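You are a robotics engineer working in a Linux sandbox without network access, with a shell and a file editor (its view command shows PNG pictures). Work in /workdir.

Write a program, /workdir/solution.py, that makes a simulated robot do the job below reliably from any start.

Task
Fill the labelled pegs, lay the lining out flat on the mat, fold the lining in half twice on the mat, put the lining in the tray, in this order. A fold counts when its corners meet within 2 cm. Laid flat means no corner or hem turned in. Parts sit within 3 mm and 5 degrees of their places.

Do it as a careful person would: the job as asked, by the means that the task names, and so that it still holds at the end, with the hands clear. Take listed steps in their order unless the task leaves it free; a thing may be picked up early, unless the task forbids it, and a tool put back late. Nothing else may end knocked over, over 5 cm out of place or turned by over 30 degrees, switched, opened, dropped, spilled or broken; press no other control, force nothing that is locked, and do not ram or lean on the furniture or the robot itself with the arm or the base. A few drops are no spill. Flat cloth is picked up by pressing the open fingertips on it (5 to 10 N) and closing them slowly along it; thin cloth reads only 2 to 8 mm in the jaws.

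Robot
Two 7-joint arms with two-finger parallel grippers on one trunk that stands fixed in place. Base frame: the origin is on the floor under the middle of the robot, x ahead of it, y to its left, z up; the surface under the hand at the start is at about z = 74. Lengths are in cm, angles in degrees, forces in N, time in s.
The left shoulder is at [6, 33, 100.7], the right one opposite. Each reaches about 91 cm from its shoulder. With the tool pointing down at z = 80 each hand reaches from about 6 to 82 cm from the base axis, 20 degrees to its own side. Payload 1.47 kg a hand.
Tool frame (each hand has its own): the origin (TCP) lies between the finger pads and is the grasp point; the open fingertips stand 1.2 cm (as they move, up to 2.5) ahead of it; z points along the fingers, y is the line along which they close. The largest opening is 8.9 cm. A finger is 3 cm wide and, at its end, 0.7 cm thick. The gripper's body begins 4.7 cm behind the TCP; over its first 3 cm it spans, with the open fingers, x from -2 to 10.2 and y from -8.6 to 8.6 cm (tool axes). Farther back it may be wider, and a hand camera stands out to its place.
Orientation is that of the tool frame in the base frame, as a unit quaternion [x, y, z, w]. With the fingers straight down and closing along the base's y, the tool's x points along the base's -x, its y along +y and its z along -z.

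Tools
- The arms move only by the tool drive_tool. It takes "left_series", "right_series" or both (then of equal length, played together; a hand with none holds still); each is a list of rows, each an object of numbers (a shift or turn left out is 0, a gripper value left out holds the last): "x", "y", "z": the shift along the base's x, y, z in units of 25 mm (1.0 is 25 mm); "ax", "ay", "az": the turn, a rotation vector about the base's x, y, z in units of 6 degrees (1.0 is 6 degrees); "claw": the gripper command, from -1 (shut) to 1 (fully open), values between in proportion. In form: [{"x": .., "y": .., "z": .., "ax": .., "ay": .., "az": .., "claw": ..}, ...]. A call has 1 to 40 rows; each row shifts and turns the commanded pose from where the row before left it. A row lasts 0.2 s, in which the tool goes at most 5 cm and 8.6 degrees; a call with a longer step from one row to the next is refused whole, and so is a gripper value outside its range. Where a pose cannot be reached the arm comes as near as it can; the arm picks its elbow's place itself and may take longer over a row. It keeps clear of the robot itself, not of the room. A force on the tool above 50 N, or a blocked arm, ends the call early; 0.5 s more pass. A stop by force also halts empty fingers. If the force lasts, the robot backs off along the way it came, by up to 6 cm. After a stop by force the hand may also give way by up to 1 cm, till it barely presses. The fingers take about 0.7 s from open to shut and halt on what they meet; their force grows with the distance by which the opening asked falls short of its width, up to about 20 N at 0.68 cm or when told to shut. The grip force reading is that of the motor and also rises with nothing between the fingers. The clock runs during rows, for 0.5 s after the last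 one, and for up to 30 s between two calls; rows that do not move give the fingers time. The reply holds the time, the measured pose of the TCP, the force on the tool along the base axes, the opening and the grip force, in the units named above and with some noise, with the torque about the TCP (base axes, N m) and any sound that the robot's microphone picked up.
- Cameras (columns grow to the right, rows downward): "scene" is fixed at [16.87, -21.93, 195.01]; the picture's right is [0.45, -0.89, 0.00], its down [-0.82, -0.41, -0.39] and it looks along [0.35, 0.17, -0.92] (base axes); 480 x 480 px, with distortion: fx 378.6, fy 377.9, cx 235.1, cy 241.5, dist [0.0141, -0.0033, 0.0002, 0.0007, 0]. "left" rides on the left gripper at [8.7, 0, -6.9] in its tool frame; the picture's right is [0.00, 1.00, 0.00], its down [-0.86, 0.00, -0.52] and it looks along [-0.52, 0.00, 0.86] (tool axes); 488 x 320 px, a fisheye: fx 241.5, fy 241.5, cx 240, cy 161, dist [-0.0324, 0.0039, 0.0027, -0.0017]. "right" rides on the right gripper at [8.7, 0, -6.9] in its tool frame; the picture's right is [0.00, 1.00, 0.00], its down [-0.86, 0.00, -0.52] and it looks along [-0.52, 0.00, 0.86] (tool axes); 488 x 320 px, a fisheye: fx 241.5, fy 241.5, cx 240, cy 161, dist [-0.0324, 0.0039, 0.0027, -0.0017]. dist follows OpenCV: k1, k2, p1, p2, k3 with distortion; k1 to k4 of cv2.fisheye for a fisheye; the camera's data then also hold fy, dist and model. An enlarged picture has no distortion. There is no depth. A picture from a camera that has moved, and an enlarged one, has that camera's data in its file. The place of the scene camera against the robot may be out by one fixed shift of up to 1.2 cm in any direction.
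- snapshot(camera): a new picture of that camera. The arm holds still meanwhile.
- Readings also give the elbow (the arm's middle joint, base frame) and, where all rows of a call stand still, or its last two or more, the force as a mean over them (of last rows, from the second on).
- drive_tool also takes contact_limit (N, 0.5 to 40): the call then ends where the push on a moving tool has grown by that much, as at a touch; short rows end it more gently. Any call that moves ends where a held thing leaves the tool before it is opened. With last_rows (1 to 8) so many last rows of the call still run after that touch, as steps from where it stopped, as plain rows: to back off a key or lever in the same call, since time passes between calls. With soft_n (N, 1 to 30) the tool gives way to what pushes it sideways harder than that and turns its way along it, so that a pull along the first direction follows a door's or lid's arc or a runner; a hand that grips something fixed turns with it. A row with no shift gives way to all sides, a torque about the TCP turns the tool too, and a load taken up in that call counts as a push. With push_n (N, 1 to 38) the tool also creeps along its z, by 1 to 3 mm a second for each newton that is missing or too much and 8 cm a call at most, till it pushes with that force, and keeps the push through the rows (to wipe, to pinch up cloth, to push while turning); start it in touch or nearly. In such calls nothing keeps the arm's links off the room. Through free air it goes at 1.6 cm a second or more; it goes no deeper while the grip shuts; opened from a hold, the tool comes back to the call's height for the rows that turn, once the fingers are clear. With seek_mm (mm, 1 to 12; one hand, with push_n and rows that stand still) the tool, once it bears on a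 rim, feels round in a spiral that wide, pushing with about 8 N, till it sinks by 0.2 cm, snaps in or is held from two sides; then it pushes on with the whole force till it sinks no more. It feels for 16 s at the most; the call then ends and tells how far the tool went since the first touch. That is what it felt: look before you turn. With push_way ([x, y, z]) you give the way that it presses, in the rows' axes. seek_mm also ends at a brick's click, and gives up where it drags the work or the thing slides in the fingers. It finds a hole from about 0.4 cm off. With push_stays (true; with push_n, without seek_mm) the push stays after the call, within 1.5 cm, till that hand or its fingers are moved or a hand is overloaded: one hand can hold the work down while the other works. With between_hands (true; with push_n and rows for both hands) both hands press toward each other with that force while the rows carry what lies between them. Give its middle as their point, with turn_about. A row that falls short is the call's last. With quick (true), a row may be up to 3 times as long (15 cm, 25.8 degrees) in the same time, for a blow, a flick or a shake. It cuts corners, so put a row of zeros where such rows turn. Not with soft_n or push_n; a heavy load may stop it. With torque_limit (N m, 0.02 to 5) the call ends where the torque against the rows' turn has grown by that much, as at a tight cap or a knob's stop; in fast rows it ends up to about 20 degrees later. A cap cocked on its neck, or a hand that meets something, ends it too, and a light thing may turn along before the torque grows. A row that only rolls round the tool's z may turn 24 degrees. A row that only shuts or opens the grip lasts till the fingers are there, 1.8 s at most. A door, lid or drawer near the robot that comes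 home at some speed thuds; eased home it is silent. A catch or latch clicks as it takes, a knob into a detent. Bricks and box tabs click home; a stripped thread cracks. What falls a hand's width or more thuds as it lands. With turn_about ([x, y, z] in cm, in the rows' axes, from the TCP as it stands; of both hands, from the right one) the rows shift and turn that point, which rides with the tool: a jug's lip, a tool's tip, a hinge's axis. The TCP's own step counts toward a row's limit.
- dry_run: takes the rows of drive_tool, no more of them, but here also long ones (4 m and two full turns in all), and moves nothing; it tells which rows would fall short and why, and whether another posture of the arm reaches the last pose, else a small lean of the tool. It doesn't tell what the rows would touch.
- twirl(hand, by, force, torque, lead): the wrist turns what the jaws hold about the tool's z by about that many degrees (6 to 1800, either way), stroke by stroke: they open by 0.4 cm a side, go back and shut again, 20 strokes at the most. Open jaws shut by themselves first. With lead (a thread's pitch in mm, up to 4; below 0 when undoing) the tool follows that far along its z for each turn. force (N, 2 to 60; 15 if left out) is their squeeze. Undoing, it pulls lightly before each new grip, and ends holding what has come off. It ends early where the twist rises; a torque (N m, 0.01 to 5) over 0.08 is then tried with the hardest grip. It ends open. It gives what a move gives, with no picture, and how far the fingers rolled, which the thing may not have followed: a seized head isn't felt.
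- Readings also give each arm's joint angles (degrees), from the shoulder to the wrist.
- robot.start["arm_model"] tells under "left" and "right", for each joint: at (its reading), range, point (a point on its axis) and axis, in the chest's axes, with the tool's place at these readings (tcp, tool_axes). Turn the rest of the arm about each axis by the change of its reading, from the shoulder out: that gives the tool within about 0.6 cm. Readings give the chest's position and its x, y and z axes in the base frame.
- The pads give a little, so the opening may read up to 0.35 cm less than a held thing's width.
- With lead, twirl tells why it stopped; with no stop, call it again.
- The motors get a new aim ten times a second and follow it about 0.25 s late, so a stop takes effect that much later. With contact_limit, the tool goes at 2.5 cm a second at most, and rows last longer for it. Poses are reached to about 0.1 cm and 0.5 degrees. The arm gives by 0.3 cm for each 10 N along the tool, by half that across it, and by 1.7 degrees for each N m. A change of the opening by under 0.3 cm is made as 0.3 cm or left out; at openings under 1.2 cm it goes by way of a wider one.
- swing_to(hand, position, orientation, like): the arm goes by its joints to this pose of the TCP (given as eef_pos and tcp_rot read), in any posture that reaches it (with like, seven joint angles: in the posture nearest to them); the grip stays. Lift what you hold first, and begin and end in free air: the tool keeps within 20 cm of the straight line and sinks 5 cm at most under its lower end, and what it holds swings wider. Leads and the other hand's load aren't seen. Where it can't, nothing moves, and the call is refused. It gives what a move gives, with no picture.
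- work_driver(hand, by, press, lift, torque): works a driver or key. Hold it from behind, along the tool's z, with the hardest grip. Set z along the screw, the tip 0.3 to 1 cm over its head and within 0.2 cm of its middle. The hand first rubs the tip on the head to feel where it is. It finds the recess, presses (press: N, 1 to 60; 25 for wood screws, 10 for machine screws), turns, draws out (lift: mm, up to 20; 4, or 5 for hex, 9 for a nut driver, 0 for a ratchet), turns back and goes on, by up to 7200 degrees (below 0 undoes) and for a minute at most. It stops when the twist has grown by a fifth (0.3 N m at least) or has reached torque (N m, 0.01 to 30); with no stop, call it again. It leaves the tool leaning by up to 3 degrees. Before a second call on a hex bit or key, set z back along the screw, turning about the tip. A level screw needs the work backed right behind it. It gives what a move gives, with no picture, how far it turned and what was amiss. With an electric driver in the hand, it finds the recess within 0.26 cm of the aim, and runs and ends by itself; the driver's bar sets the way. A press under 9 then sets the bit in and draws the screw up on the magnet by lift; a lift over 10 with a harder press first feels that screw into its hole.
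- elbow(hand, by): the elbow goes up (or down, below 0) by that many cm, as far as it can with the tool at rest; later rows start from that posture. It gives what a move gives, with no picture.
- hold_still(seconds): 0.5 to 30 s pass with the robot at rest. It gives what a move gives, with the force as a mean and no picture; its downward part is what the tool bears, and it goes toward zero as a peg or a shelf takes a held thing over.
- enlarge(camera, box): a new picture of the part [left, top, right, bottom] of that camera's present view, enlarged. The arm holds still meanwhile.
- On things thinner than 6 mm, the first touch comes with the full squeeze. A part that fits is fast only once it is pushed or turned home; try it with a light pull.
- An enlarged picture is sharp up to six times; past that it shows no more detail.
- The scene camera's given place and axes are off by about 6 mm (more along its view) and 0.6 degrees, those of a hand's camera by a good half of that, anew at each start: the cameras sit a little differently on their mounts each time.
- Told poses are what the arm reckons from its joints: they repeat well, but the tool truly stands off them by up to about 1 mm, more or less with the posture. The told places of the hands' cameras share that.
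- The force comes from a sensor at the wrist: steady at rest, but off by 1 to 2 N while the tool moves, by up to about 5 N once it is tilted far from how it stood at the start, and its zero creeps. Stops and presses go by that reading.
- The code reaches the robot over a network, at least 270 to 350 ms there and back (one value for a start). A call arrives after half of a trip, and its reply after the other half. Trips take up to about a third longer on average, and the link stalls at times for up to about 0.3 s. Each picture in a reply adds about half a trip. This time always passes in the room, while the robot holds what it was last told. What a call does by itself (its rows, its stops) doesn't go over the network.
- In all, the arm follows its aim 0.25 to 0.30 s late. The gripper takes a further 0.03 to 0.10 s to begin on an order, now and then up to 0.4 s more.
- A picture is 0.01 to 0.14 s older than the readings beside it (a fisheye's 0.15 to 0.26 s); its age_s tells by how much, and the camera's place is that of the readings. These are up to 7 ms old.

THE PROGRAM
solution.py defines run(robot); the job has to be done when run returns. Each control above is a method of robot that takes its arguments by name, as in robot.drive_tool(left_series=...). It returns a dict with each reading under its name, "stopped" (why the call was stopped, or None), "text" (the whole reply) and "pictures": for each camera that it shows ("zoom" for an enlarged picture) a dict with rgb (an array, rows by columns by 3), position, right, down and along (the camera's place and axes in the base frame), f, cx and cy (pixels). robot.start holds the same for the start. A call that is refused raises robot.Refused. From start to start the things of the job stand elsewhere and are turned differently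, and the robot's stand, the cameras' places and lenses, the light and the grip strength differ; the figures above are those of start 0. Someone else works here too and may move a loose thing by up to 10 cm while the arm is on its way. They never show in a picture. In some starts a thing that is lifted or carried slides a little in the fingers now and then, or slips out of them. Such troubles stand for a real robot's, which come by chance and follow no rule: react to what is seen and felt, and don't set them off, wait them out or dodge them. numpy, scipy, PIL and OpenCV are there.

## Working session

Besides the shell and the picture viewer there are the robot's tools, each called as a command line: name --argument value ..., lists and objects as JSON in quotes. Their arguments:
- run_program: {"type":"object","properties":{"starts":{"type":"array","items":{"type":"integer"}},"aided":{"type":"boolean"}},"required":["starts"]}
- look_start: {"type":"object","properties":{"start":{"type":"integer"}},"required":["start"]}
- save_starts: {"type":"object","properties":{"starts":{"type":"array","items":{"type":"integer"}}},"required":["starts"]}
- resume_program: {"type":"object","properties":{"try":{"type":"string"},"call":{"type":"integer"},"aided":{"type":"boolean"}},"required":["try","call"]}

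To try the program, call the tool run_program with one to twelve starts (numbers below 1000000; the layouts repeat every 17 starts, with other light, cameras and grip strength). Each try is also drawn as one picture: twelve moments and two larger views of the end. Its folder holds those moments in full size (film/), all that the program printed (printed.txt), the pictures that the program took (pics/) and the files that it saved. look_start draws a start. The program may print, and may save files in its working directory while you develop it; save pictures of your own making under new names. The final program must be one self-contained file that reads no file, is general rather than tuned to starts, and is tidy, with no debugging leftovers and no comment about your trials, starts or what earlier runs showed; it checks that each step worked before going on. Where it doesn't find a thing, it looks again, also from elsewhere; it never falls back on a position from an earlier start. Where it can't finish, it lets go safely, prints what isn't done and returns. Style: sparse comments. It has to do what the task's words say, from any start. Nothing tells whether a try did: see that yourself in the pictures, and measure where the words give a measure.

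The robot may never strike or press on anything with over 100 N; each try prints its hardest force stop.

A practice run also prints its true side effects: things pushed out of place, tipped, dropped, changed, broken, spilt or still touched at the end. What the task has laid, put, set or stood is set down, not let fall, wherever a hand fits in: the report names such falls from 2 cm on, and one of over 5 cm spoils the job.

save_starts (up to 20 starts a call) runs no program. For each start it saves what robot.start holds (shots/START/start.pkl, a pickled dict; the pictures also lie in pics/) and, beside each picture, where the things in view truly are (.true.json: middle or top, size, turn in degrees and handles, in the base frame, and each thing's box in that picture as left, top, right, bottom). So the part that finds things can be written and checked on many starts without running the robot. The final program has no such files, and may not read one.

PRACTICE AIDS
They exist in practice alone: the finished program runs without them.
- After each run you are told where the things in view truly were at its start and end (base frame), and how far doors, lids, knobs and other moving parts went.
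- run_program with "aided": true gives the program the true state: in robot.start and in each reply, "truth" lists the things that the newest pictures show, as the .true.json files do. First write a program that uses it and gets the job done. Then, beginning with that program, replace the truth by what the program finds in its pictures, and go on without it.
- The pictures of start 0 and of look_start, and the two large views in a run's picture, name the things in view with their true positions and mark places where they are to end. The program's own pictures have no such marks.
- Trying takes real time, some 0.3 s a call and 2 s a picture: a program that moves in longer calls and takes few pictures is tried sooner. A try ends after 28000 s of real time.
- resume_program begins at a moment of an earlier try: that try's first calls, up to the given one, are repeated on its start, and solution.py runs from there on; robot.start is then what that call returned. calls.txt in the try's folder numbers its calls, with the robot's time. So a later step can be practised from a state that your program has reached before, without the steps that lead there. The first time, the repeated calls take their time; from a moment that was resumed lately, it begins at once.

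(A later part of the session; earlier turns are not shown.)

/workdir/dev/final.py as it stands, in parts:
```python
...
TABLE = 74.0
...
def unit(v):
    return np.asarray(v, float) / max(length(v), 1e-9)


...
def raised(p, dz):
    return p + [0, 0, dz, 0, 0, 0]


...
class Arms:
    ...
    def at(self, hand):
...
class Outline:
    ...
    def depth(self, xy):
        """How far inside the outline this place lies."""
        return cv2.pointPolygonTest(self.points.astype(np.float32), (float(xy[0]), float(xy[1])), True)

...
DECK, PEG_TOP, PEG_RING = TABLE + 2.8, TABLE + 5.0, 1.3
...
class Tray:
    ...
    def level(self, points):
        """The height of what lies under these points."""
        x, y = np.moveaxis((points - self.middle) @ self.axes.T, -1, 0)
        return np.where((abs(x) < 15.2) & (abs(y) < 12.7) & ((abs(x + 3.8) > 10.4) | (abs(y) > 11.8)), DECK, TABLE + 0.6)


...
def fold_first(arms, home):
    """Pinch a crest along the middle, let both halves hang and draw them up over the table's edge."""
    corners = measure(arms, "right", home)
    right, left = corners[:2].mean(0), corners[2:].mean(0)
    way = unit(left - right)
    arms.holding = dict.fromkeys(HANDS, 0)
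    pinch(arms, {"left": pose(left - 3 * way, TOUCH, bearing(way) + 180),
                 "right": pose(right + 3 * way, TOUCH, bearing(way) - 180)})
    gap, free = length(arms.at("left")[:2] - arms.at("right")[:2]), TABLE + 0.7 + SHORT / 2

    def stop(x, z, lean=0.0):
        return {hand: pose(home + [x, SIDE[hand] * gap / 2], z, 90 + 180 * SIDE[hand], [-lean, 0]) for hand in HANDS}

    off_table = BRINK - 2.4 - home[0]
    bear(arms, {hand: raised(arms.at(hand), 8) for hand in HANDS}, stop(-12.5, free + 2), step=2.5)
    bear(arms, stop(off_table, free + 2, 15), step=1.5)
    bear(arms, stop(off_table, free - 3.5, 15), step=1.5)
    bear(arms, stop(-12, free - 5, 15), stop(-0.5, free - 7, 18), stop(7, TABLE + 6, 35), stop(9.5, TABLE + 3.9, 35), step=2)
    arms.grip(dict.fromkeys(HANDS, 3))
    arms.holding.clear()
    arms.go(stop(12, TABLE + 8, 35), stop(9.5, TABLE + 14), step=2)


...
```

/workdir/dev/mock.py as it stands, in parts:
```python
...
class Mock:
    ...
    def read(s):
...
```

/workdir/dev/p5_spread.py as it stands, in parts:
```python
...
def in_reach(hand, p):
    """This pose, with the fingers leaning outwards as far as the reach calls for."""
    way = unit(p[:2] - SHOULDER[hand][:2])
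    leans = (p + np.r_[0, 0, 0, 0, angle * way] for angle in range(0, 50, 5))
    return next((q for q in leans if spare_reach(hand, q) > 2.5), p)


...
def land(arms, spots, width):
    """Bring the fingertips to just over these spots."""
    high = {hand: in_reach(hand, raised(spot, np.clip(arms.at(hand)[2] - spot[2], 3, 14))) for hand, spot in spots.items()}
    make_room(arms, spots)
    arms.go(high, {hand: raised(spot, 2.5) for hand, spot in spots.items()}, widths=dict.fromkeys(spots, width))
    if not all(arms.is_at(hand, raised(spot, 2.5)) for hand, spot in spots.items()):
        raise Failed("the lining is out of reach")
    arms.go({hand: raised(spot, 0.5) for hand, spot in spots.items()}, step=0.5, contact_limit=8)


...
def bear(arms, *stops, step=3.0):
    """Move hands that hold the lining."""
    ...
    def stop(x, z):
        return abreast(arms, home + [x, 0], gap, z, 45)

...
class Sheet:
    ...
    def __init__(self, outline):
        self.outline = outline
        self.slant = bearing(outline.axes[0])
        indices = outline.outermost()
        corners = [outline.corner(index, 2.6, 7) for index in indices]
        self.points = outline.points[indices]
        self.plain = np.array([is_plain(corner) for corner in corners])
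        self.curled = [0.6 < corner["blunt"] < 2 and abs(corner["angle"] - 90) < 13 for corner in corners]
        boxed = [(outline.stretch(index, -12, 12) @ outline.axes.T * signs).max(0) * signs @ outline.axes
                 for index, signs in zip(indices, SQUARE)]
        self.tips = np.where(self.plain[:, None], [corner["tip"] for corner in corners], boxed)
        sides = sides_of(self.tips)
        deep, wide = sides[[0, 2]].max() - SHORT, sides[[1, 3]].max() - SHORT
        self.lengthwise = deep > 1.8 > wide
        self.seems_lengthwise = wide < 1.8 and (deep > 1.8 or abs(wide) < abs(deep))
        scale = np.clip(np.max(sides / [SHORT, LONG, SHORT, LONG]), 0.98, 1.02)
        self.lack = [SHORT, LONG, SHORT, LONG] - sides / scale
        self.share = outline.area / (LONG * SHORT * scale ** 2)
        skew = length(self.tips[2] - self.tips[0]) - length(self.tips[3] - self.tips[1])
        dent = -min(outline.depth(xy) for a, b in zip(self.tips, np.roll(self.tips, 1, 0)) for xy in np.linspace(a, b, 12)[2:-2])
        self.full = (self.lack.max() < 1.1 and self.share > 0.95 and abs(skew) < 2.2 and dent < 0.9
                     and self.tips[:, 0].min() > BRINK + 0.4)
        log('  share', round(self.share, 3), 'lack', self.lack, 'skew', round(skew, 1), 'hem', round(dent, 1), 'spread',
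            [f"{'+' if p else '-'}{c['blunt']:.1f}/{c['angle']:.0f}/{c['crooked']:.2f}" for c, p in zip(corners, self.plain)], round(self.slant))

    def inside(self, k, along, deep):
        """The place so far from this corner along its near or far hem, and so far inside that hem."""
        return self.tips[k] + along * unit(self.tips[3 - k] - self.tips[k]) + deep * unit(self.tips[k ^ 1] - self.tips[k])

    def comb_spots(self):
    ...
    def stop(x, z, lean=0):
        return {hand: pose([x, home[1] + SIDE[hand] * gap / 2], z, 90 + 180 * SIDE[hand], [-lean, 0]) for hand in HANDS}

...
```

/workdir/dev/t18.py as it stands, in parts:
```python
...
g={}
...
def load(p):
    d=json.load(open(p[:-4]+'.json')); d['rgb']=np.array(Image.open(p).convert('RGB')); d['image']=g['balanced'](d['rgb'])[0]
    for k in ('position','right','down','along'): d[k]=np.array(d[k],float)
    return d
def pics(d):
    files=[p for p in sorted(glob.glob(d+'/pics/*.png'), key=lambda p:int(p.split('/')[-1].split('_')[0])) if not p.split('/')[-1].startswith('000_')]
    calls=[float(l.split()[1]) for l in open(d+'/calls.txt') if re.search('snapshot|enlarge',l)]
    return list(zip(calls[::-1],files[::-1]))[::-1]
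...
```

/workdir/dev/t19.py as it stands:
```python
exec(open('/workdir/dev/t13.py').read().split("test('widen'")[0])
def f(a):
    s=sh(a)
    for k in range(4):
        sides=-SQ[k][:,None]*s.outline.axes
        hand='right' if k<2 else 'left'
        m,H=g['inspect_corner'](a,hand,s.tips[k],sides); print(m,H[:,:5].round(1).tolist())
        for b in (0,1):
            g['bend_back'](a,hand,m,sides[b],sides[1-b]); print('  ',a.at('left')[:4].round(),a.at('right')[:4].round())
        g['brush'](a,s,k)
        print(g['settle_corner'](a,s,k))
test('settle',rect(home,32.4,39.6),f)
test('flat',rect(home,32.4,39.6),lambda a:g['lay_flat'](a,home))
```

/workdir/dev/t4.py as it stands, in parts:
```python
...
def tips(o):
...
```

```bash
cd /workdir; python3 - <<'EOF'
def sub(f, a, b):
    s = open(f).read(); assert s.count(a) == 1, (f, a, s.count(a)); open(f, 'w').write(s.replace(a, b))
sub('dev/p3_partsee.py', '''        return np.where((abs(x) < 15.2) & (abs(y) < 12.7) & ((abs(x + 3.8) > 10.4) | (abs(y) > 11.8)), DECK, TABLE + 0.6)
''', '''        on_deck = (abs(x) < 15.2) & (abs(y) < 12.7) & ((abs(x + 3.8) > 10.4) | (abs(y) > 11.8))
        return np.where(on_deck, DECK, TABLE + 0.6)
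''')
sub('dev/p5_spread.py', '''    high = {hand: in_reach(hand, raised(spot, np.clip(arms.at(hand)[2] - spot[2], 3, 14))) for hand, spot in spots.items()}
''', '''    high = {hand: in_reach(hand, raised(spot, np.clip(arms.at(hand)[2] - spot[2], 3, 14)))
            for hand, spot in spots.items()}
''')
sub('dev/p5_spread.py', '''        dent = -min(outline.depth(xy) for a, b in zip(self.tips, np.roll(self.tips, 1, 0)) for xy in np.linspace(a, b, 12)[2:-2])
''', '''        hems = np.linspace(self.tips, np.roll(self.tips, 1, 0), 12)[2:-2]
        dent = -min(outline.depth(xy) for xy in hems.reshape(-1, 2))
''')
sub('dev/p5_spread.py', '''        return self.tips[k] + along * unit(self.tips[3 - k] - self.tips[k]) + deep * unit(self.tips[k ^ 1] - self.tips[k])
''', '''        tip = self.tips[k]
        return tip + along * unit(self.tips[3 - k] - tip) + deep * unit(self.tips[k ^ 1] - tip)
''')
sub('dev/p6_fold.py', '''    bear(arms, stop(-12, free - 5, 15), stop(-0.5, free - 7, 18), stop(7, TABLE + 6, 35), stop(9.5, TABLE + 3.9, 35), step=2)
''', '''    bear(arms, stop(-12, free - 5, 15), stop(-0.5, free - 7, 18), stop(7, TABLE + 6, 35), stop(9.5, TABLE + 3.9, 35),
         step=2)
''')
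EOF
python3 dev/strip.py dev/final.py; python3 dev/t19.py 2>&1 | grep -v J7 | tail -3; python3 dev/t13.py 2>&1 | grep -v J7 | tail; cp dev/final.py solution.py; python3 -m py_compile solution.py; cp dev/final.py dev/final_v1.py
```

```text
undefined set()
long lines []
1484 lines
0
settle ok 303
flat ok 38
widen ok 12
push Failed: the tray does not slide 231
lay ok 54
roll ok 23
tray Failed: the tray does not slide 250
fold2 ok 49
```

run_program --starts '[105,106,107,108,109,110,111,112,113,114,115,116]'

```text
start 105: the program ran to its end; ended at 1336 s after 517 calls; force stops 0; side effects: none; picture: runs/081_start105/film.png
truly, at the start (base frame, cm): spool of red thread middle [31.9, 15.8, 77.3], turned -26.0 degrees; roll of teal binding middle [30.8, 33.3, 75.8], turned 163.0 degrees; roll of black webbing middle [32.5, 22.4, 76.0], turned -97.0 degrees; lining middle [49.7, 19.2, 76.0], its own corners [[46.0, 21.7, 74.1], [41.8, 11.9, 75.5], [58.5, 20.5, 74.1], [52.6, 33.4, 74.1]], 28% lying open; mat top [54.5, -8.0, 74.0], turned -90.0 degrees; tray top [37.7, -42.0, 74.5], turned -90.0 degrees; trimmings board middle [30.6, 25.5, 74.4], turned -102.0 degrees
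truly, at the end (base frame, cm): spool of red thread middle [52.9, -33.6, 79.3], turned -25.0 degrees; roll of teal binding middle [53.0, -41.7, 77.8], turned 159.0 degrees; roll of black webbing middle [53.1, -49.9, 78.0], turned -101.0 degrees; lining middle [37.4, -40.9, 75.1], its own corners [[30.8, -50.0, 74.6], [30.5, -50.8, 75.7], [30.3, -51.0, 74.8], [31.6, -50.6, 74.6]], 25% lying open; mat top [54.5, -8.0, 74.0], turned -90.0 degrees; tray top [37.9, -41.9, 74.5], turned -90.0 degrees; trimmings board middle [30.9, 25.5, 74.4], turned -102.0 degrees; tray middle [41.7, -41.8, 76.5], turned -90.0 degrees; leaflet middle [77.5, -13.3, 87.3], turned -72.0 degrees

start 106: the program ran to its end; ended at 889 s after 344 calls; force stops 0; side effects: none; picture: runs/081_start106/film.png
truly, at the start (base frame, cm): spool of red thread middle [26.7, 31.0, 77.3], turned 154.0 degrees; roll of teal binding middle [32.2, 24.8, 75.8], turned 177.0 degrees; roll of black webbing middle [35.0, 35.3, 75.8], turned -101.0 degrees; lining middle [48.8, 28.2, 76.0], its own corners [[46.3, 34.2, 74.1], [39.2, 22.3, 75.5], [59.5, 27.4, 74.1], [50.2, 40.6, 74.1]], 27% lying open; mat top [54.5, 2.0, 74.0], turned -90.0 degrees; tray top [37.7, -32.0, 74.5], turned -90.0 degrees; trimmings board middle [30.0, 35.5, 74.4], turned -90.0 degrees; tray middle [41.5, -32.0, 76.5], turned -90.0 degrees; leaflet middle [75.9, -5.5, 87.3], turned -78.0 degrees
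truly, at the end (base frame, cm): spool of red thread middle [52.3, -23.4, 79.3], turned 154.0 degrees; roll of teal binding middle [52.4, -31.6, 77.8], turned 177.0 degrees; roll of black webbing middle [52.4, -39.8, 78.0], turned -97.0 degrees; lining middle [36.8, -30.8, 75.1], its own corners [[29.9, -40.3, 74.6], [29.6, -40.6, 75.4], [30.0, -41.1, 74.8], [30.4, -40.5, 74.7]], 25% lying open; mat top [54.5, 2.0, 74.0], turned -90.0 degrees; tray top [37.3, -31.7, 74.5], turned -90.0 degrees; tray middle [41.1, -31.7, 76.5], turned -90.0 degrees; trimmings board middle [30.1, 35.8, 74.4], turned -89.0 degrees; teal cord lock barrel middle [56.0, -64.5, 76.4], turned -90.0 degrees; red cord lock barrel middle [62.0, -64.5, 76.4], turned -90.0 degrees; barrel block middle [62.0, -64.5, 74.6], turned -90.0 degrees; black cord lock barrel middle [68.0, -64.5, 76.4], turned -90.0 degrees

start 107: the program ran to its end; ended at 1019 s after 390 calls; force stops 0; side effects: none; picture: runs/081_start107/film.png
truly, at the start (base frame, cm): spool of red thread middle [33.0, 14.8, 77.3], turned -70.0 degrees; roll of teal binding middle [26.0, 13.3, 75.6], turned -110.0 degrees; roll of black webbing middle [27.3, 29.9, 76.0], turned -117.0 degrees; lining middle [52.3, 17.8, 76.0], its own corners [[47.2, 23.8, 74.1], [44.7, 9.4, 75.7], [61.7, 19.9, 74.1], [51.0, 29.6, 74.1]], 26% lying open; mat top [54.5, -8.0, 74.0], turned -90.0 degrees; tray top [37.7, -42.0, 74.5], turned -90.0 degrees; trimmings board middle [30.0, 25.5, 74.4], turned -90.0 degrees; leaflet middle [73.4, -17.4, 87.3], turned -74.0 degrees
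truly, at the end (base frame, cm): spool of red thread middle [52.5, -33.4, 79.3], turned -58.0 degrees; roll of teal binding middle [52.6, -41.6, 77.8], turned -116.0 degrees; roll of black webbing middle [52.6, -49.8, 78.0], turned -116.0 degrees; lining middle [36.9, -41.3, 74.9], its own corners [[29.2, -50.9, 74.9], [29.8, -51.0, 74.7], [28.5, -50.4, 74.6], [29.5, -50.2, 75.1]], 26% lying open; mat top [54.5, -8.0, 74.0], turned -90.0 degrees; tray top [37.5, -41.7, 74.5], turned -90.0 degrees; tray middle [41.3, -41.7, 76.5], turned -90.0 degrees; trimmings board middle [30.2, 25.7, 74.4], turned -90.0 degrees; leaflet middle [73.4, -17.4, 87.3], turned -74.0 degrees

start 108: the program ran to its end; ended at 980 s after 388 calls; force stops 0; side effects: none; picture: runs/081_start108/film.png
truly, at the start (base frame, cm): spool of red thread middle [37.8, 26.0, 75.7], turned -92.0 degrees; roll of teal binding middle [25.8, 43.0, 75.7], turned 131.0 degrees; roll of black webbing middle [30.0, 35.1, 76.0], turned -90.0 degrees; lining middle [58.8, 32.3, 75.9], its own corners [[55.2, 38.2, 74.1], [50.4, 25.2, 75.8], [68.2, 31.6, 74.1], [62.1, 45.9, 74.1]], 25% lying open; mat top [54.5, 2.0, 74.0], turned -90.0 degrees; tray top [37.7, -32.0, 74.5], turned -90.0 degrees; trimmings board middle [30.0, 35.5, 74.4], turned -90.0 degrees; leaflet middle [75.5, -4.3, 87.3], turned -99.0 degrees; tray middle [41.5, -32.0, 76.5], turned -90.0 degrees
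truly, at the end (base frame, cm): spool of red thread middle [52.7, -24.1, 79.3], turned 94.0 degrees; roll of teal binding middle [52.8, -32.2, 77.8], turned 134.0 degrees; roll of black webbing middle [52.8, -40.4, 78.0], turned -88.0 degrees; lining middle [37.3, -32.3, 74.9], its own corners [[29.4, -41.6, 74.6], [30.2, -41.9, 75.2], [29.9, -41.9, 74.7], [30.1, -42.1, 74.6]], 25% lying open; mat top [54.5, 2.0, 74.0], turned -90.0 degrees; tray top [37.7, -32.3, 74.5], turned -90.0 degrees; tray middle [41.5, -32.3, 76.5], turned -90.0 degrees; trimmings board middle [29.8, 35.6, 74.4], turned -90.0 degrees; teal cord lock barrel middle [56.0, -64.5, 76.4], turned -90.0 degrees; red cord lock barrel middle [62.0, -64.5, 76.4], turned -90.0 degrees; barrel block middle [62.0, -64.5, 74.6], turned -90.0 degrees; black cord lock barrel middle [68.0, -64.5, 76.4], turned -90.0 degrees

start 109: the program ran to its end; ended at 1031 s after 389 calls; force stops 0; side effects: none; picture: runs/081_start109/film.png
truly, at the start (base frame, cm): spool of red thread middle [30.4, 17.8, 77.3], turned -140.0 degrees; roll of teal binding middle [32.0, 33.5, 75.8], turned 10.0 degrees; roll of black webbing middle [29.0, 25.2, 76.0], turned -87.0 degrees; lining middle [58.3, 17.6, 76.2], its own corners [[54.8, 20.4, 74.1], [49.1, 11.4, 75.3], [68.8, 13.7, 74.1], [61.6, 31.1, 74.1]], 26% lying open; mat top [54.5, -8.0, 74.0], turned -90.0 degrees; tray top [37.7, -42.0, 74.5], turned -90.0 degrees; trimmings board middle [29.0, 25.6, 74.4], turned -87.0 degrees; leaflet middle [69.2, -9.2, 87.3], turned -90.0 degrees
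truly, at the end (base frame, cm): spool of red thread middle [52.7, -33.6, 79.3], turned -141.0 degrees; roll of teal binding middle [52.8, -41.8, 77.8], turned 8.0 degrees; roll of black webbing middle [52.9, -49.9, 78.0], turned -87.0 degrees; lining middle [38.3, -41.3, 74.9], its own corners [[30.6, -50.2, 74.6], [31.4, -51.2, 75.6], [31.2, -51.4, 75.5], [30.9, -50.7, 74.8]], 26% lying open; mat top [54.5, -8.0, 74.0], turned -90.0 degrees; tray top [37.7, -41.9, 74.5], turned -90.0 degrees; tray middle [41.6, -41.9, 76.5], turned -90.0 degrees; trimmings board middle [28.6, 25.5, 74.4], turned -88.0 degrees; leaflet middle [69.4, -9.2, 87.3], turned -90.0 degrees

start 110: the program ran to its end; ended at 1066 s after 418 calls; force stops 1, the hardest at 50 N; side effects: none; picture: runs/081_start110/film.png
truly, at the start (base frame, cm): spool of red thread middle [29.0, 15.7, 77.3], turned -22.0 degrees; roll of teal binding middle [33.2, 33.9, 75.8], turned -131.0 degrees; roll of black webbing middle [28.1, 24.0, 76.0], turned -95.0 degrees; lining middle [53.4, 21.0, 75.9], its own corners [[50.8, 27.0, 74.1], [45.5, 14.3, 75.6], [64.7, 20.9, 74.1], [58.5, 33.0, 74.1]], 26% lying open; mat top [54.5, -8.0, 74.0], turned -90.0 degrees; tray top [37.7, -42.0, 74.5], turned -90.0 degrees; trimmings board middle [30.0, 25.5, 74.4], turned -90.0 degrees; leaflet middle [70.5, -6.9, 87.3], turned -89.0 degrees
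truly, at the end (base frame, cm): spool of red thread middle [52.3, -33.7, 79.3], turned -9.0 degrees; roll of teal binding middle [52.5, -41.9, 77.8], turned -127.0 degrees; roll of black webbing middle [52.6, -50.0, 78.0], turned -94.0 degrees; lining middle [36.8, -42.1, 74.9], its own corners [[29.4, -52.0, 74.7], [29.7, -51.8, 74.6], [28.9, -51.0, 74.6], [29.4, -51.9, 75.1]], 26% lying open; mat top [54.5, -8.0, 74.0], turned -90.0 degrees; tray top [37.3, -42.1, 74.5], turned -89.0 degrees; tray middle [41.2, -42.1, 76.5], turned -89.0 degrees; trimmings board middle [29.4, 25.6, 74.4], turned -90.0 degrees; leaflet middle [70.5, -6.9, 87.3], turned -89.0 degrees

start 111: the program ran to its end; ended at 1036 s after 394 calls; force stops 0; side effects: none; picture: runs/081_start111/film.png
truly, at the start (base frame, cm): spool of red thread middle [34.4, 19.8, 75.6], turned 18.0 degrees; roll of teal binding middle [34.5, 43.0, 75.6], turned -114.0 degrees; roll of black webbing middle [29.5, 33.0, 76.0], turned 20.0 degrees; lining middle [58.5, 28.3, 75.7], its own corners [[55.3, 31.5, 74.1], [49.2, 21.6, 75.4], [68.2, 28.7, 74.1], [64.6, 42.1, 74.1]], 30% lying open; mat top [54.5, 2.0, 74.0], turned -90.0 degrees; tray top [37.7, -32.0, 74.5], turned -90.0 degrees; trimmings board middle [30.0, 35.5, 74.4], turned -90.0 degrees; leaflet middle [74.2, -9.4, 87.3], turned -108.0 degrees; tray middle [41.5, -32.0, 76.5], turned -90.0 degrees
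truly, at the end (base frame, cm): spool of red thread middle [52.5, -23.6, 79.3], turned 119.0 degrees; roll of teal binding middle [52.6, -31.7, 77.8], turned -112.0 degrees; roll of black webbing middle [52.7, -39.8, 78.0], turned 19.0 degrees; lining middle [37.3, -31.6, 75.1], its own corners [[30.3, -41.5, 75.0], [30.3, -41.5, 74.6], [30.1, -41.2, 74.6], [30.0, -41.0, 75.2]], 25% lying open; mat top [54.5, 2.0, 74.0], turned -90.0 degrees; tray top [37.5, -31.9, 74.5], turned -90.0 degrees; tray middle [41.3, -31.8, 76.5], turned -90.0 degrees; trimmings board middle [29.8, 35.2, 74.4], turned -90.0 degrees; teal cord lock barrel middle [56.0, -64.5, 76.4], turned -90.0 degrees; barrel block middle [62.0, -64.5, 74.6], turned -90.0 degrees; leaflet middle [74.2, -9.4, 87.3], turned -108.0 degrees

start 112: the program ran to its end; ended at 800 s after 313 calls; force stops 0; side effects: none; picture: runs/081_start112/film.png
truly, at the start (base frame, cm): spool of red thread middle [37.6, 13.3, 75.6], turned -107.0 degrees; roll of teal binding middle [34.0, 36.0, 75.8], turned 70.0 degrees; roll of black webbing middle [32.4, 23.6, 76.0], turned 143.0 degrees; lining middle [48.5, 19.6, 76.2], its own corners [[46.4, 22.2, 74.1], [40.5, 13.5, 75.6], [59.1, 18.2, 74.1], [52.4, 32.1, 74.1]], 24% lying open; mat top [54.5, -8.0, 74.0], turned -90.0 degrees; tray top [37.7, -42.0, 74.5], turned -90.0 degrees; leaflet middle [71.0, -21.0, 87.3], turned -86.0 degrees; trimmings board middle [30.7, 26.1, 74.4], turned -95.0 degrees; tray middle [41.5, -42.0, 76.5], turned -90.0 degrees
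truly, at the end (base frame, cm): spool of red thread middle [52.7, -33.2, 79.3], turned -179.0 degrees; roll of teal binding middle [52.8, -41.4, 77.8], turned 70.0 degrees; roll of black webbing middle [52.9, -49.5, 78.0], turned 147.0 degrees; lining middle [37.2, -40.8, 74.9], its own corners [[29.6, -50.6, 74.8], [30.0, -50.2, 74.7], [29.5, -49.9, 74.6], [29.8, -50.6, 75.0]], 25% lying open; mat top [54.5, -8.0, 74.0], turned -90.0 degrees; tray top [37.7, -41.6, 74.5], turned -90.0 degrees; trimmings board middle [31.1, 26.4, 74.4], turned -94.0 degrees; tray middle [41.6, -41.5, 76.5], turned -90.0 degrees; leaflet middle [71.0, -21.0, 87.3], turned -86.0 degrees

start 113: the program ran to its end; ended at 1437 s after 541 calls; force stops 0; side effects: none; picture: runs/081_start113/film.png
truly, at the start (base frame, cm): spool of red thread middle [38.5, 25.6, 75.6], turned 101.0 degrees; roll of teal binding middle [29.8, 31.9, 75.8], turned -87.0 degrees; roll of black webbing middle [26.8, 21.8, 76.0], turned -31.0 degrees; lining middle [50.6, 23.6, 75.8], its own corners [[46.6, 25.4, 74.1], [41.3, 15.2, 75.6], [58.1, 24.5, 74.1], [51.8, 36.3, 74.1]], 23% lying open; mat top [54.5, -8.0, 74.0], turned -90.0 degrees; tray top [37.7, -42.0, 74.5], turned -90.0 degrees; trimmings board middle [30.3, 23.4, 74.4], turned -87.0 degrees; leaflet middle [74.2, -18.7, 87.3], turned -76.0 degrees; tray middle [41.5, -42.0, 76.5], turned -90.0 degrees
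truly, at the end (base frame, cm): spool of red thread middle [52.3, -33.1, 79.3], turned -93.0 degrees; roll of teal binding middle [52.4, -41.2, 77.8], turned -86.0 degrees; roll of black webbing middle [52.4, -49.4, 78.0], turned -29.0 degrees; lining middle [36.7, -40.7, 74.9], its own corners [[29.0, -50.4, 75.0], [29.8, -50.4, 74.7], [29.0, -50.0, 74.6], [29.2, -50.1, 75.1]], 27% lying open; mat top [54.5, -8.0, 74.0], turned -90.0 degrees; tray top [37.3, -41.3, 74.5], turned -90.0 degrees; tray middle [41.1, -41.3, 76.5], turned -90.0 degrees; trimmings board middle [30.7, 23.4, 74.4], turned -86.0 degrees; leaflet middle [74.2, -18.7, 87.3], turned -76.0 degrees

start 114: the program ran to its end; ended at 1952 s after 705 calls; force stops 0; side effects: none; picture: runs/081_start114/film.png
truly, at the start (base frame, cm): spool of red thread middle [29.5, 4.7, 75.6], turned 2.0 degrees; roll of teal binding middle [33.7, 29.8, 75.8], turned -101.0 degrees; roll of black webbing middle [30.6, 21.0, 76.0], turned 17.0 degrees; lining middle [49.5, 23.9, 76.2], its own corners [[45.5, 28.2, 74.1], [41.6, 17.0, 75.8], [57.6, 23.8, 74.1], [54.3, 35.5, 74.1]], 22% lying open; mat top [54.5, -8.0, 74.0], turned -90.0 degrees; tray top [37.7, -42.0, 74.5], turned -90.0 degrees; trimmings board middle [32.2, 21.5, 74.4], turned -101.0 degrees; leaflet middle [73.7, -18.9, 87.3], turned -101.0 degrees; tray middle [41.5, -42.0, 76.5], turned -90.0 degrees
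truly, at the end (base frame, cm): spool of red thread middle [52.5, -33.3, 79.3], turned 148.0 degrees; roll of teal binding middle [52.6, -41.4, 77.8], turned -101.0 degrees; roll of black webbing middle [52.7, -49.6, 78.0], turned 16.0 degrees; lining middle [36.9, -40.7, 74.9], its own corners [[29.5, -50.5, 75.1], [30.0, -50.2, 74.8], [29.1, -50.0, 74.6], [29.3, -49.8, 75.0]], 27% lying open; mat top [54.5, -8.0, 74.0], turned -90.0 degrees; tray top [37.5, -41.6, 74.5], turned -90.0 degrees; tray middle [41.4, -41.5, 76.5], turned -90.0 degrees; trimmings board middle [32.2, 21.8, 74.4], turned -101.0 degrees; leaflet middle [73.7, -18.9, 87.3], turned -101.0 degrees

start 115: the program ran to its end; ended at 890 s after 347 calls; force stops 0; side effects: none; picture: runs/081_start115/film.png
truly, at the start (base frame, cm): spool of red thread middle [30.3, 9.3, 75.7], turned -4.0 degrees; roll of teal binding middle [31.9, 38.2, 75.7], turned -138.0 degrees; roll of black webbing middle [27.0, 24.3, 76.0], turned -170.0 degrees; lining middle [56.9, 23.5, 75.8], its own corners [[55.5, 29.2, 74.1], [47.8, 17.0, 76.1], [66.9, 22.4, 74.1], [59.2, 37.2, 74.1]], 27% lying open; mat top [54.5, -8.0, 74.0], turned -90.0 degrees; tray top [37.7, -42.0, 74.5], turned -90.0 degrees; trimmings board middle [30.0, 25.5, 74.4], turned -90.0 degrees; leaflet middle [76.9, -13.8, 87.3], turned -102.0 degrees; tray middle [41.5, -42.0, 76.5], turned -90.0 degrees
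truly, at the end (base frame, cm): spool of red thread middle [53.1, -33.6, 79.3], turned 63.0 degrees; roll of teal binding middle [53.2, -41.8, 77.8], turned -145.0 degrees; roll of black webbing middle [53.3, -50.0, 78.0], turned -170.0 degrees; lining middle [37.4, -41.6, 75.0], its own corners [[29.7, -51.1, 74.8], [30.0, -51.3, 74.7], [29.9, -50.9, 74.6], [29.9, -51.0, 75.1]], 25% lying open; mat top [54.5, -8.0, 74.0], turned -90.0 degrees; tray top [38.1, -42.0, 74.5], turned -90.0 degrees; trimmings board middle [30.2, 25.9, 74.4], turned -89.0 degrees; tray middle [42.0, -41.9, 76.5], turned -90.0 degrees; leaflet middle [76.9, -13.8, 87.3], turned -102.0 degrees

start 116: the program ran to its end; ended at 3682 s after 1342 calls; force stops 1, the hardest at 50 N; side effects: none; picture: runs/081_start116/film.png
truly, at the start (base frame, cm): spool of red thread middle [30.0, 19.1, 75.7], turned -6.0 degrees; roll of teal binding middle [26.8, 44.1, 75.8], turned 109.0 degrees; roll of black webbing middle [34.5, 32.9, 75.8], turned 173.0 degrees; lining middle [52.2, 35.8, 75.8], its own corners [[50.3, 40.8, 74.1], [42.7, 30.3, 75.5], [60.5, 33.6, 74.1], [57.9, 48.4, 74.1]], 23% lying open; mat top [54.5, 2.0, 74.0], turned -90.0 degrees; tray top [37.7, -32.0, 74.5], turned -90.0 degrees; trimmings board middle [29.9, 35.2, 74.4], turned -96.0 degrees; leaflet middle [70.0, -6.5, 87.3], turned -87.0 degrees; tray middle [41.5, -32.0, 76.5], turned -90.0 degrees
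truly, at the end (base frame, cm): spool of red thread middle [52.9, -23.8, 79.3], turned -160.0 degrees; roll of teal binding middle [52.9, -31.9, 77.8], turned 111.0 degrees; roll of black webbing middle [52.9, -40.1, 78.0], turned 172.0 degrees; lining middle [45.1, -2.6, 75.4], its own corners [[44.0, -13.7, 79.0], [41.3, 6.0, 74.1], [47.5, 17.6, 74.3], [43.1, -14.7, 74.1]], 24% lying open; mat top [54.5, 2.0, 74.0], turned -90.0 degrees; tray top [37.7, -32.0, 74.5], turned -90.0 degrees; tray middle [41.5, -32.0, 76.5], turned -90.0 degrees; trimmings board middle [29.5, 35.2, 74.4], turned -95.0 degrees; teal cord lock barrel middle [56.0, -64.5, 76.4], turned -90.0 degrees; red cord lock barrel middle [62.0, -64.5, 76.4], turned -90.0 degrees; barrel block middle [62.0, -64.5, 74.6], turned -90.0 degrees; leaflet middle [70.4, -6.5, 87.3], turned -88.0 degrees
Stopped: the lining does not lie flat
Not done: lay the lining flat; fold it twice; put it in the tray
```

```bash
cd /workdir; python3 - <<'EOF'
import numpy as np, itertools
C={105:[[30.8,-50.0,74.6],[30.5,-50.8,75.7],[30.3,-51.0,74.8],[31.6,-50.6,74.6]],
106:[[29.9,-40.3,74.6],[29.6,-40.6,75.4],[30.0,-41.1,74.8],[30.4,-40.5,74.7]],
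107:[[29.2,-50.9,74.9],[29.8,-51.0,74.7],[28.5,-50.4,74.6],[29.5,-50.2,75.1]],
108:[[29.4,-41.6,74.6],[30.2,-41.9,75.2],[29.9,-41.9,74.7],[30.1,-42.1,74.6]],
109:[[30.6,-50.2,74.6],[31.4,-51.2,75.6],[31.2,-51.4,75.5],[30.9,-50.7,74.8]],
110:[[29.4,-52.0,74.7],[29.7,-51.8,74.6],[28.9,-51.0,74.6],[29.4,-51.9,75.1]],
111:[[30.3,-41.5,75.0],[30.3,-41.5,74.6],[30.1,-41.2,74.6],[30.0,-41.0,75.2]],
112:[[29.6,-50.6,74.8],[30.0,-50.2,74.7],[29.5,-49.9,74.6],[29.8,-50.6,75.0]],
113:[[29.0,-50.4,75.0],[29.8,-50.4,74.7],[29.0,-50.0,74.6],[29.2,-50.1,75.1]],
114:[[29.5,-50.5,75.1],[30.0,-50.2,74.8],[29.1,-50.0,74.6],[29.3,-49.8,75.0]],
115:[[29.7,-51.1,74.8],[30.0,-51.3,74.7],[29.9,-50.9,74.6],[29.9,-51.0,75.1]]}
for s,c in C.items():
    c=np.array(c); print(s, round(max(np.linalg.norm(a-b) for a,b in itertools.combinations(c,2)),2))
EOF
ls runs/081_start116 | head; ls runs/081_start116/pics | wc -l; head -5 runs/081_start116/calls.txt | cut -c1-200; grep -n -i "force\|stopped" runs/081_start116/calls.txt runs/081_start110/calls.txt | cut -c1-220 | head; cat dev/picat.py; cat dev/mont2.py; cat dev/t18.py | head -40
```

```text
105 1.57
106 1.07
107 1.44
108 1.04
109 1.62
110 1.14
111 0.84
112 0.86
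113 0.9
114 0.94
115 0.51
calls.txt
film
film.png
pics
printed.txt
solution.py
528
1 8.8 s drive_tool
2 10.6 s drive_tool
3 11.0 s snapshot
4 12.7 s drive_tool
5 13.1 s snapshot
import sys,glob,json,re
# picat.py run tag[,tag] start... : the picture that each log line with such a tag follows (tag+ : the next picture)
run,tags=sys.argv[1:3]
for s in sys.argv[3:]:
    d=f'/workdir/runs/{run}_start{s}'
    files=[p for p in sorted(glob.glob(d+'/pics/*.png'), key=lambda p:int(p.split('/')[-1].split('_')[0])) if not p.split('/')[-1].startswith('000_')]
    calls=[float(l.split()[1]) for l in open(d+'/calls.txt') if re.search('snapshot|enlarge',l)]
    pics=list(zip(calls[::-1],files[::-1]))[::-1]
    nxt={t.rstrip('+'):t.endswith('+') for t in tags.split(',')}
    for m in re.finditer(r'^\[?('+'|'.join(nxt)+r')\]? t ?([0-9.]+)',open(d+'/log.txt').read(),re.M):
        t=float(m.group(2)); c=[p for tt,p in pics if tt>t+0.6][:1] if nxt[m[1]] else [p for tt,p in pics if tt<=t+0.6][-1:]
        if c: print(c[0])
import sys,cv2,numpy as np
out,cols,W=sys.argv[1],int(sys.argv[2]),int(sys.argv[3]); H=int(W*0.72)
ims=[]
for f in sys.argv[4:]:
    im=cv2.imread(f)
    if im.shape[:2]==(320,488): im=im[:250,70:418]
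    k=min(W/im.shape[1],H/im.shape[0]); im=cv2.resize(im,None,fx=k,fy=k,interpolation=cv2.INTER_AREA)
    c=np.zeros((H,W,3),np.uint8); c[:im.shape[0],:im.shape[1]]=im[:H,:W]
    cv2.putText(c,f.split('start')[-1].split('/')[0]+':'+f.split('/')[-1][:-4],(2,12),0,0.4,(255,255,255),1); ims.append(c)
while len(ims)%cols: ims.append(ims[0]*0)
cv2.imwrite(out,np.vstack([np.hstack(ims[i:i+cols]) for i in range(0,len(ims),cols)]))
import sys,re,glob,json,numpy as np
from PIL import Image
g={}
exec(''.join(open('/workdir/dev/'+f).read() for f in ('p1_core.py','p2_clothsee.py','p3_partsee.py','p4_pegs.py','p5_spread.py','p6_fold.py')),g)
g['log']=lambda *a:None
np.set_printoptions(precision=1,suppress=True,linewidth=200)
def load(p):
    d=json.load(open(p[:-4]+'.json')); d['rgb']=np.array(Image.open(p).convert('RGB')); d['image']=g['balanced'](d['rgb'])[0]
    for k in ('position','right','down','along'): d[k]=np.array(d[k],float)
    return d
def pics(d):
    files=[p for p in sorted(glob.glob(d+'/pics/*.png'), key=lambda p:int(p.split('/')[-1].split('_')[0])) if not p.split('/')[-1].startswith('000_')]
    calls=[float(l.split()[1]) for l in open(d+'/calls.txt') if re.search('snapshot|enlarge',l)]
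    return list(zip(calls[::-1],files[::-1]))[::-1]
if __name__=='__main__':
  tag=sys.argv[1]
  for d in sorted(glob.glob('runs/07[2346]_start*')):
    P=pics(d)
    for m in re.finditer(r'^'+tag+r' t (\S+) gaps (\[[^]]*\])',open(d+'/log.txt').read(),re.M):
        t=float(m[1]); gaps=json.loads(m[2])
        try: V=[g['Outline'](load(p)) for tt,p in P if tt>t+0.2 and tt<t+30][:2]
        except Exception as e: print(d,'ERR',e); continue
        if len(V)<2: continue
        C=g['corners_in'](V); size=39.6 if tag=='FOLD1' else 19.8
        b=np.array([[o.corner(i,2.6,7)['blunt'] for i in o.outermost()] for o in V])
        gap=max(sorted(gaps)[:2]) if tag=='FOLD1' else max(gaps)
        print(d[5:].replace('_start','/'),gap,'ex',g['sides_of'](C)-[16.2,size,16.2,size],'blunt',b.mean(0))
```

View /workdir/runs/081_start116/film.png

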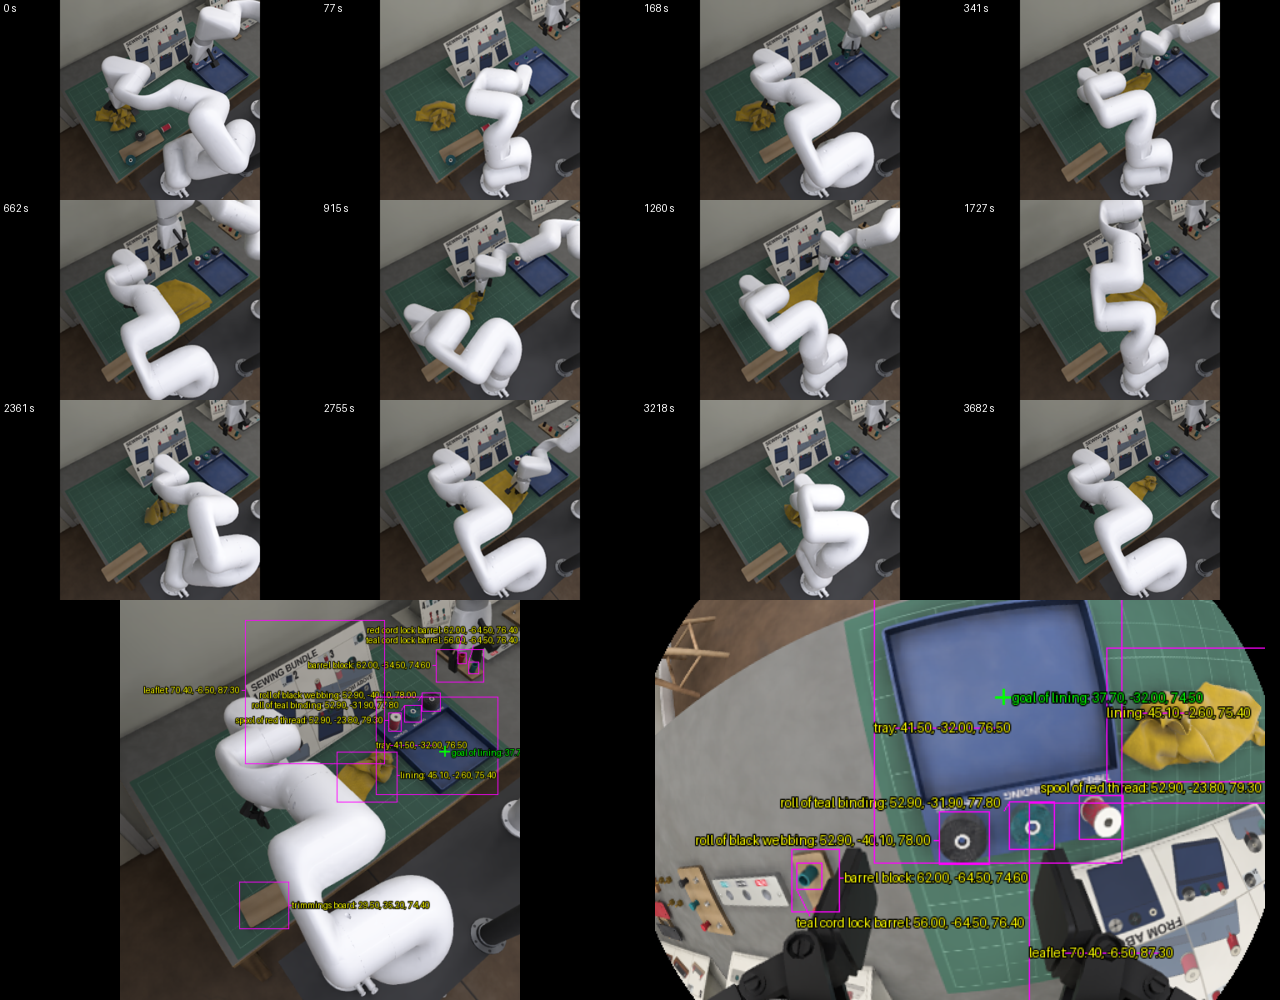

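```bash
cd /workdir; cat > dev/t20.py <<'EOF'
import sys; sys.path.insert(0,'/workdir/dev')
from t18 import *
import cv2
d=sys.argv[1]; lo,hi=float(sys.argv[2]),float(sys.argv[3])
ims=[]
for t,p in pics(d):
    if 'zoom' not in p or not lo<=t<=hi: continue
    pic=load(p)
    try:
        o=g['Outline'](pic); s=g['Sheet'](o); txt=f"{t:.0f} {s.share:.2f} "+''.join('+' if x else '-' for x in s.plain)+(' F' if s.full else '')
    except Exception as e: txt=f'{t:.0f} err'
    xs=np.linspace(64,16,150); ys=np.linspace(o.middle[1]+26,o.middle[1]-26,160)
    G=np.stack(np.meshgrid(xs,ys,indexing='ij'),-1)
    sp=g['project'](pic,np.dstack([G,np.full(G.shape[:2],74.2)])).astype(np.float32)
    im=cv2.remap(np.clip(pic['image'],0,255).astype(np.uint8),sp[...,0],sp[...,1],cv2.INTER_AREA)[...,::-1].copy()
    cv2.putText(im,txt,(2,12),0,0.42,(255,255,255),1); ims.append(im)
cols=10
while len(ims)%cols: ims.append(ims[0]*0)
cv2.imwrite(sys.argv[4],np.vstack([np.hstack(ims[i:i+cols]) for i in range(0,len(ims),cols)]))
print(len(ims))
EOF
mkdir -p tmp; python3 dev/t20.py runs/081_start116 0 4000 tmp/s116.png
```

```text
90
```

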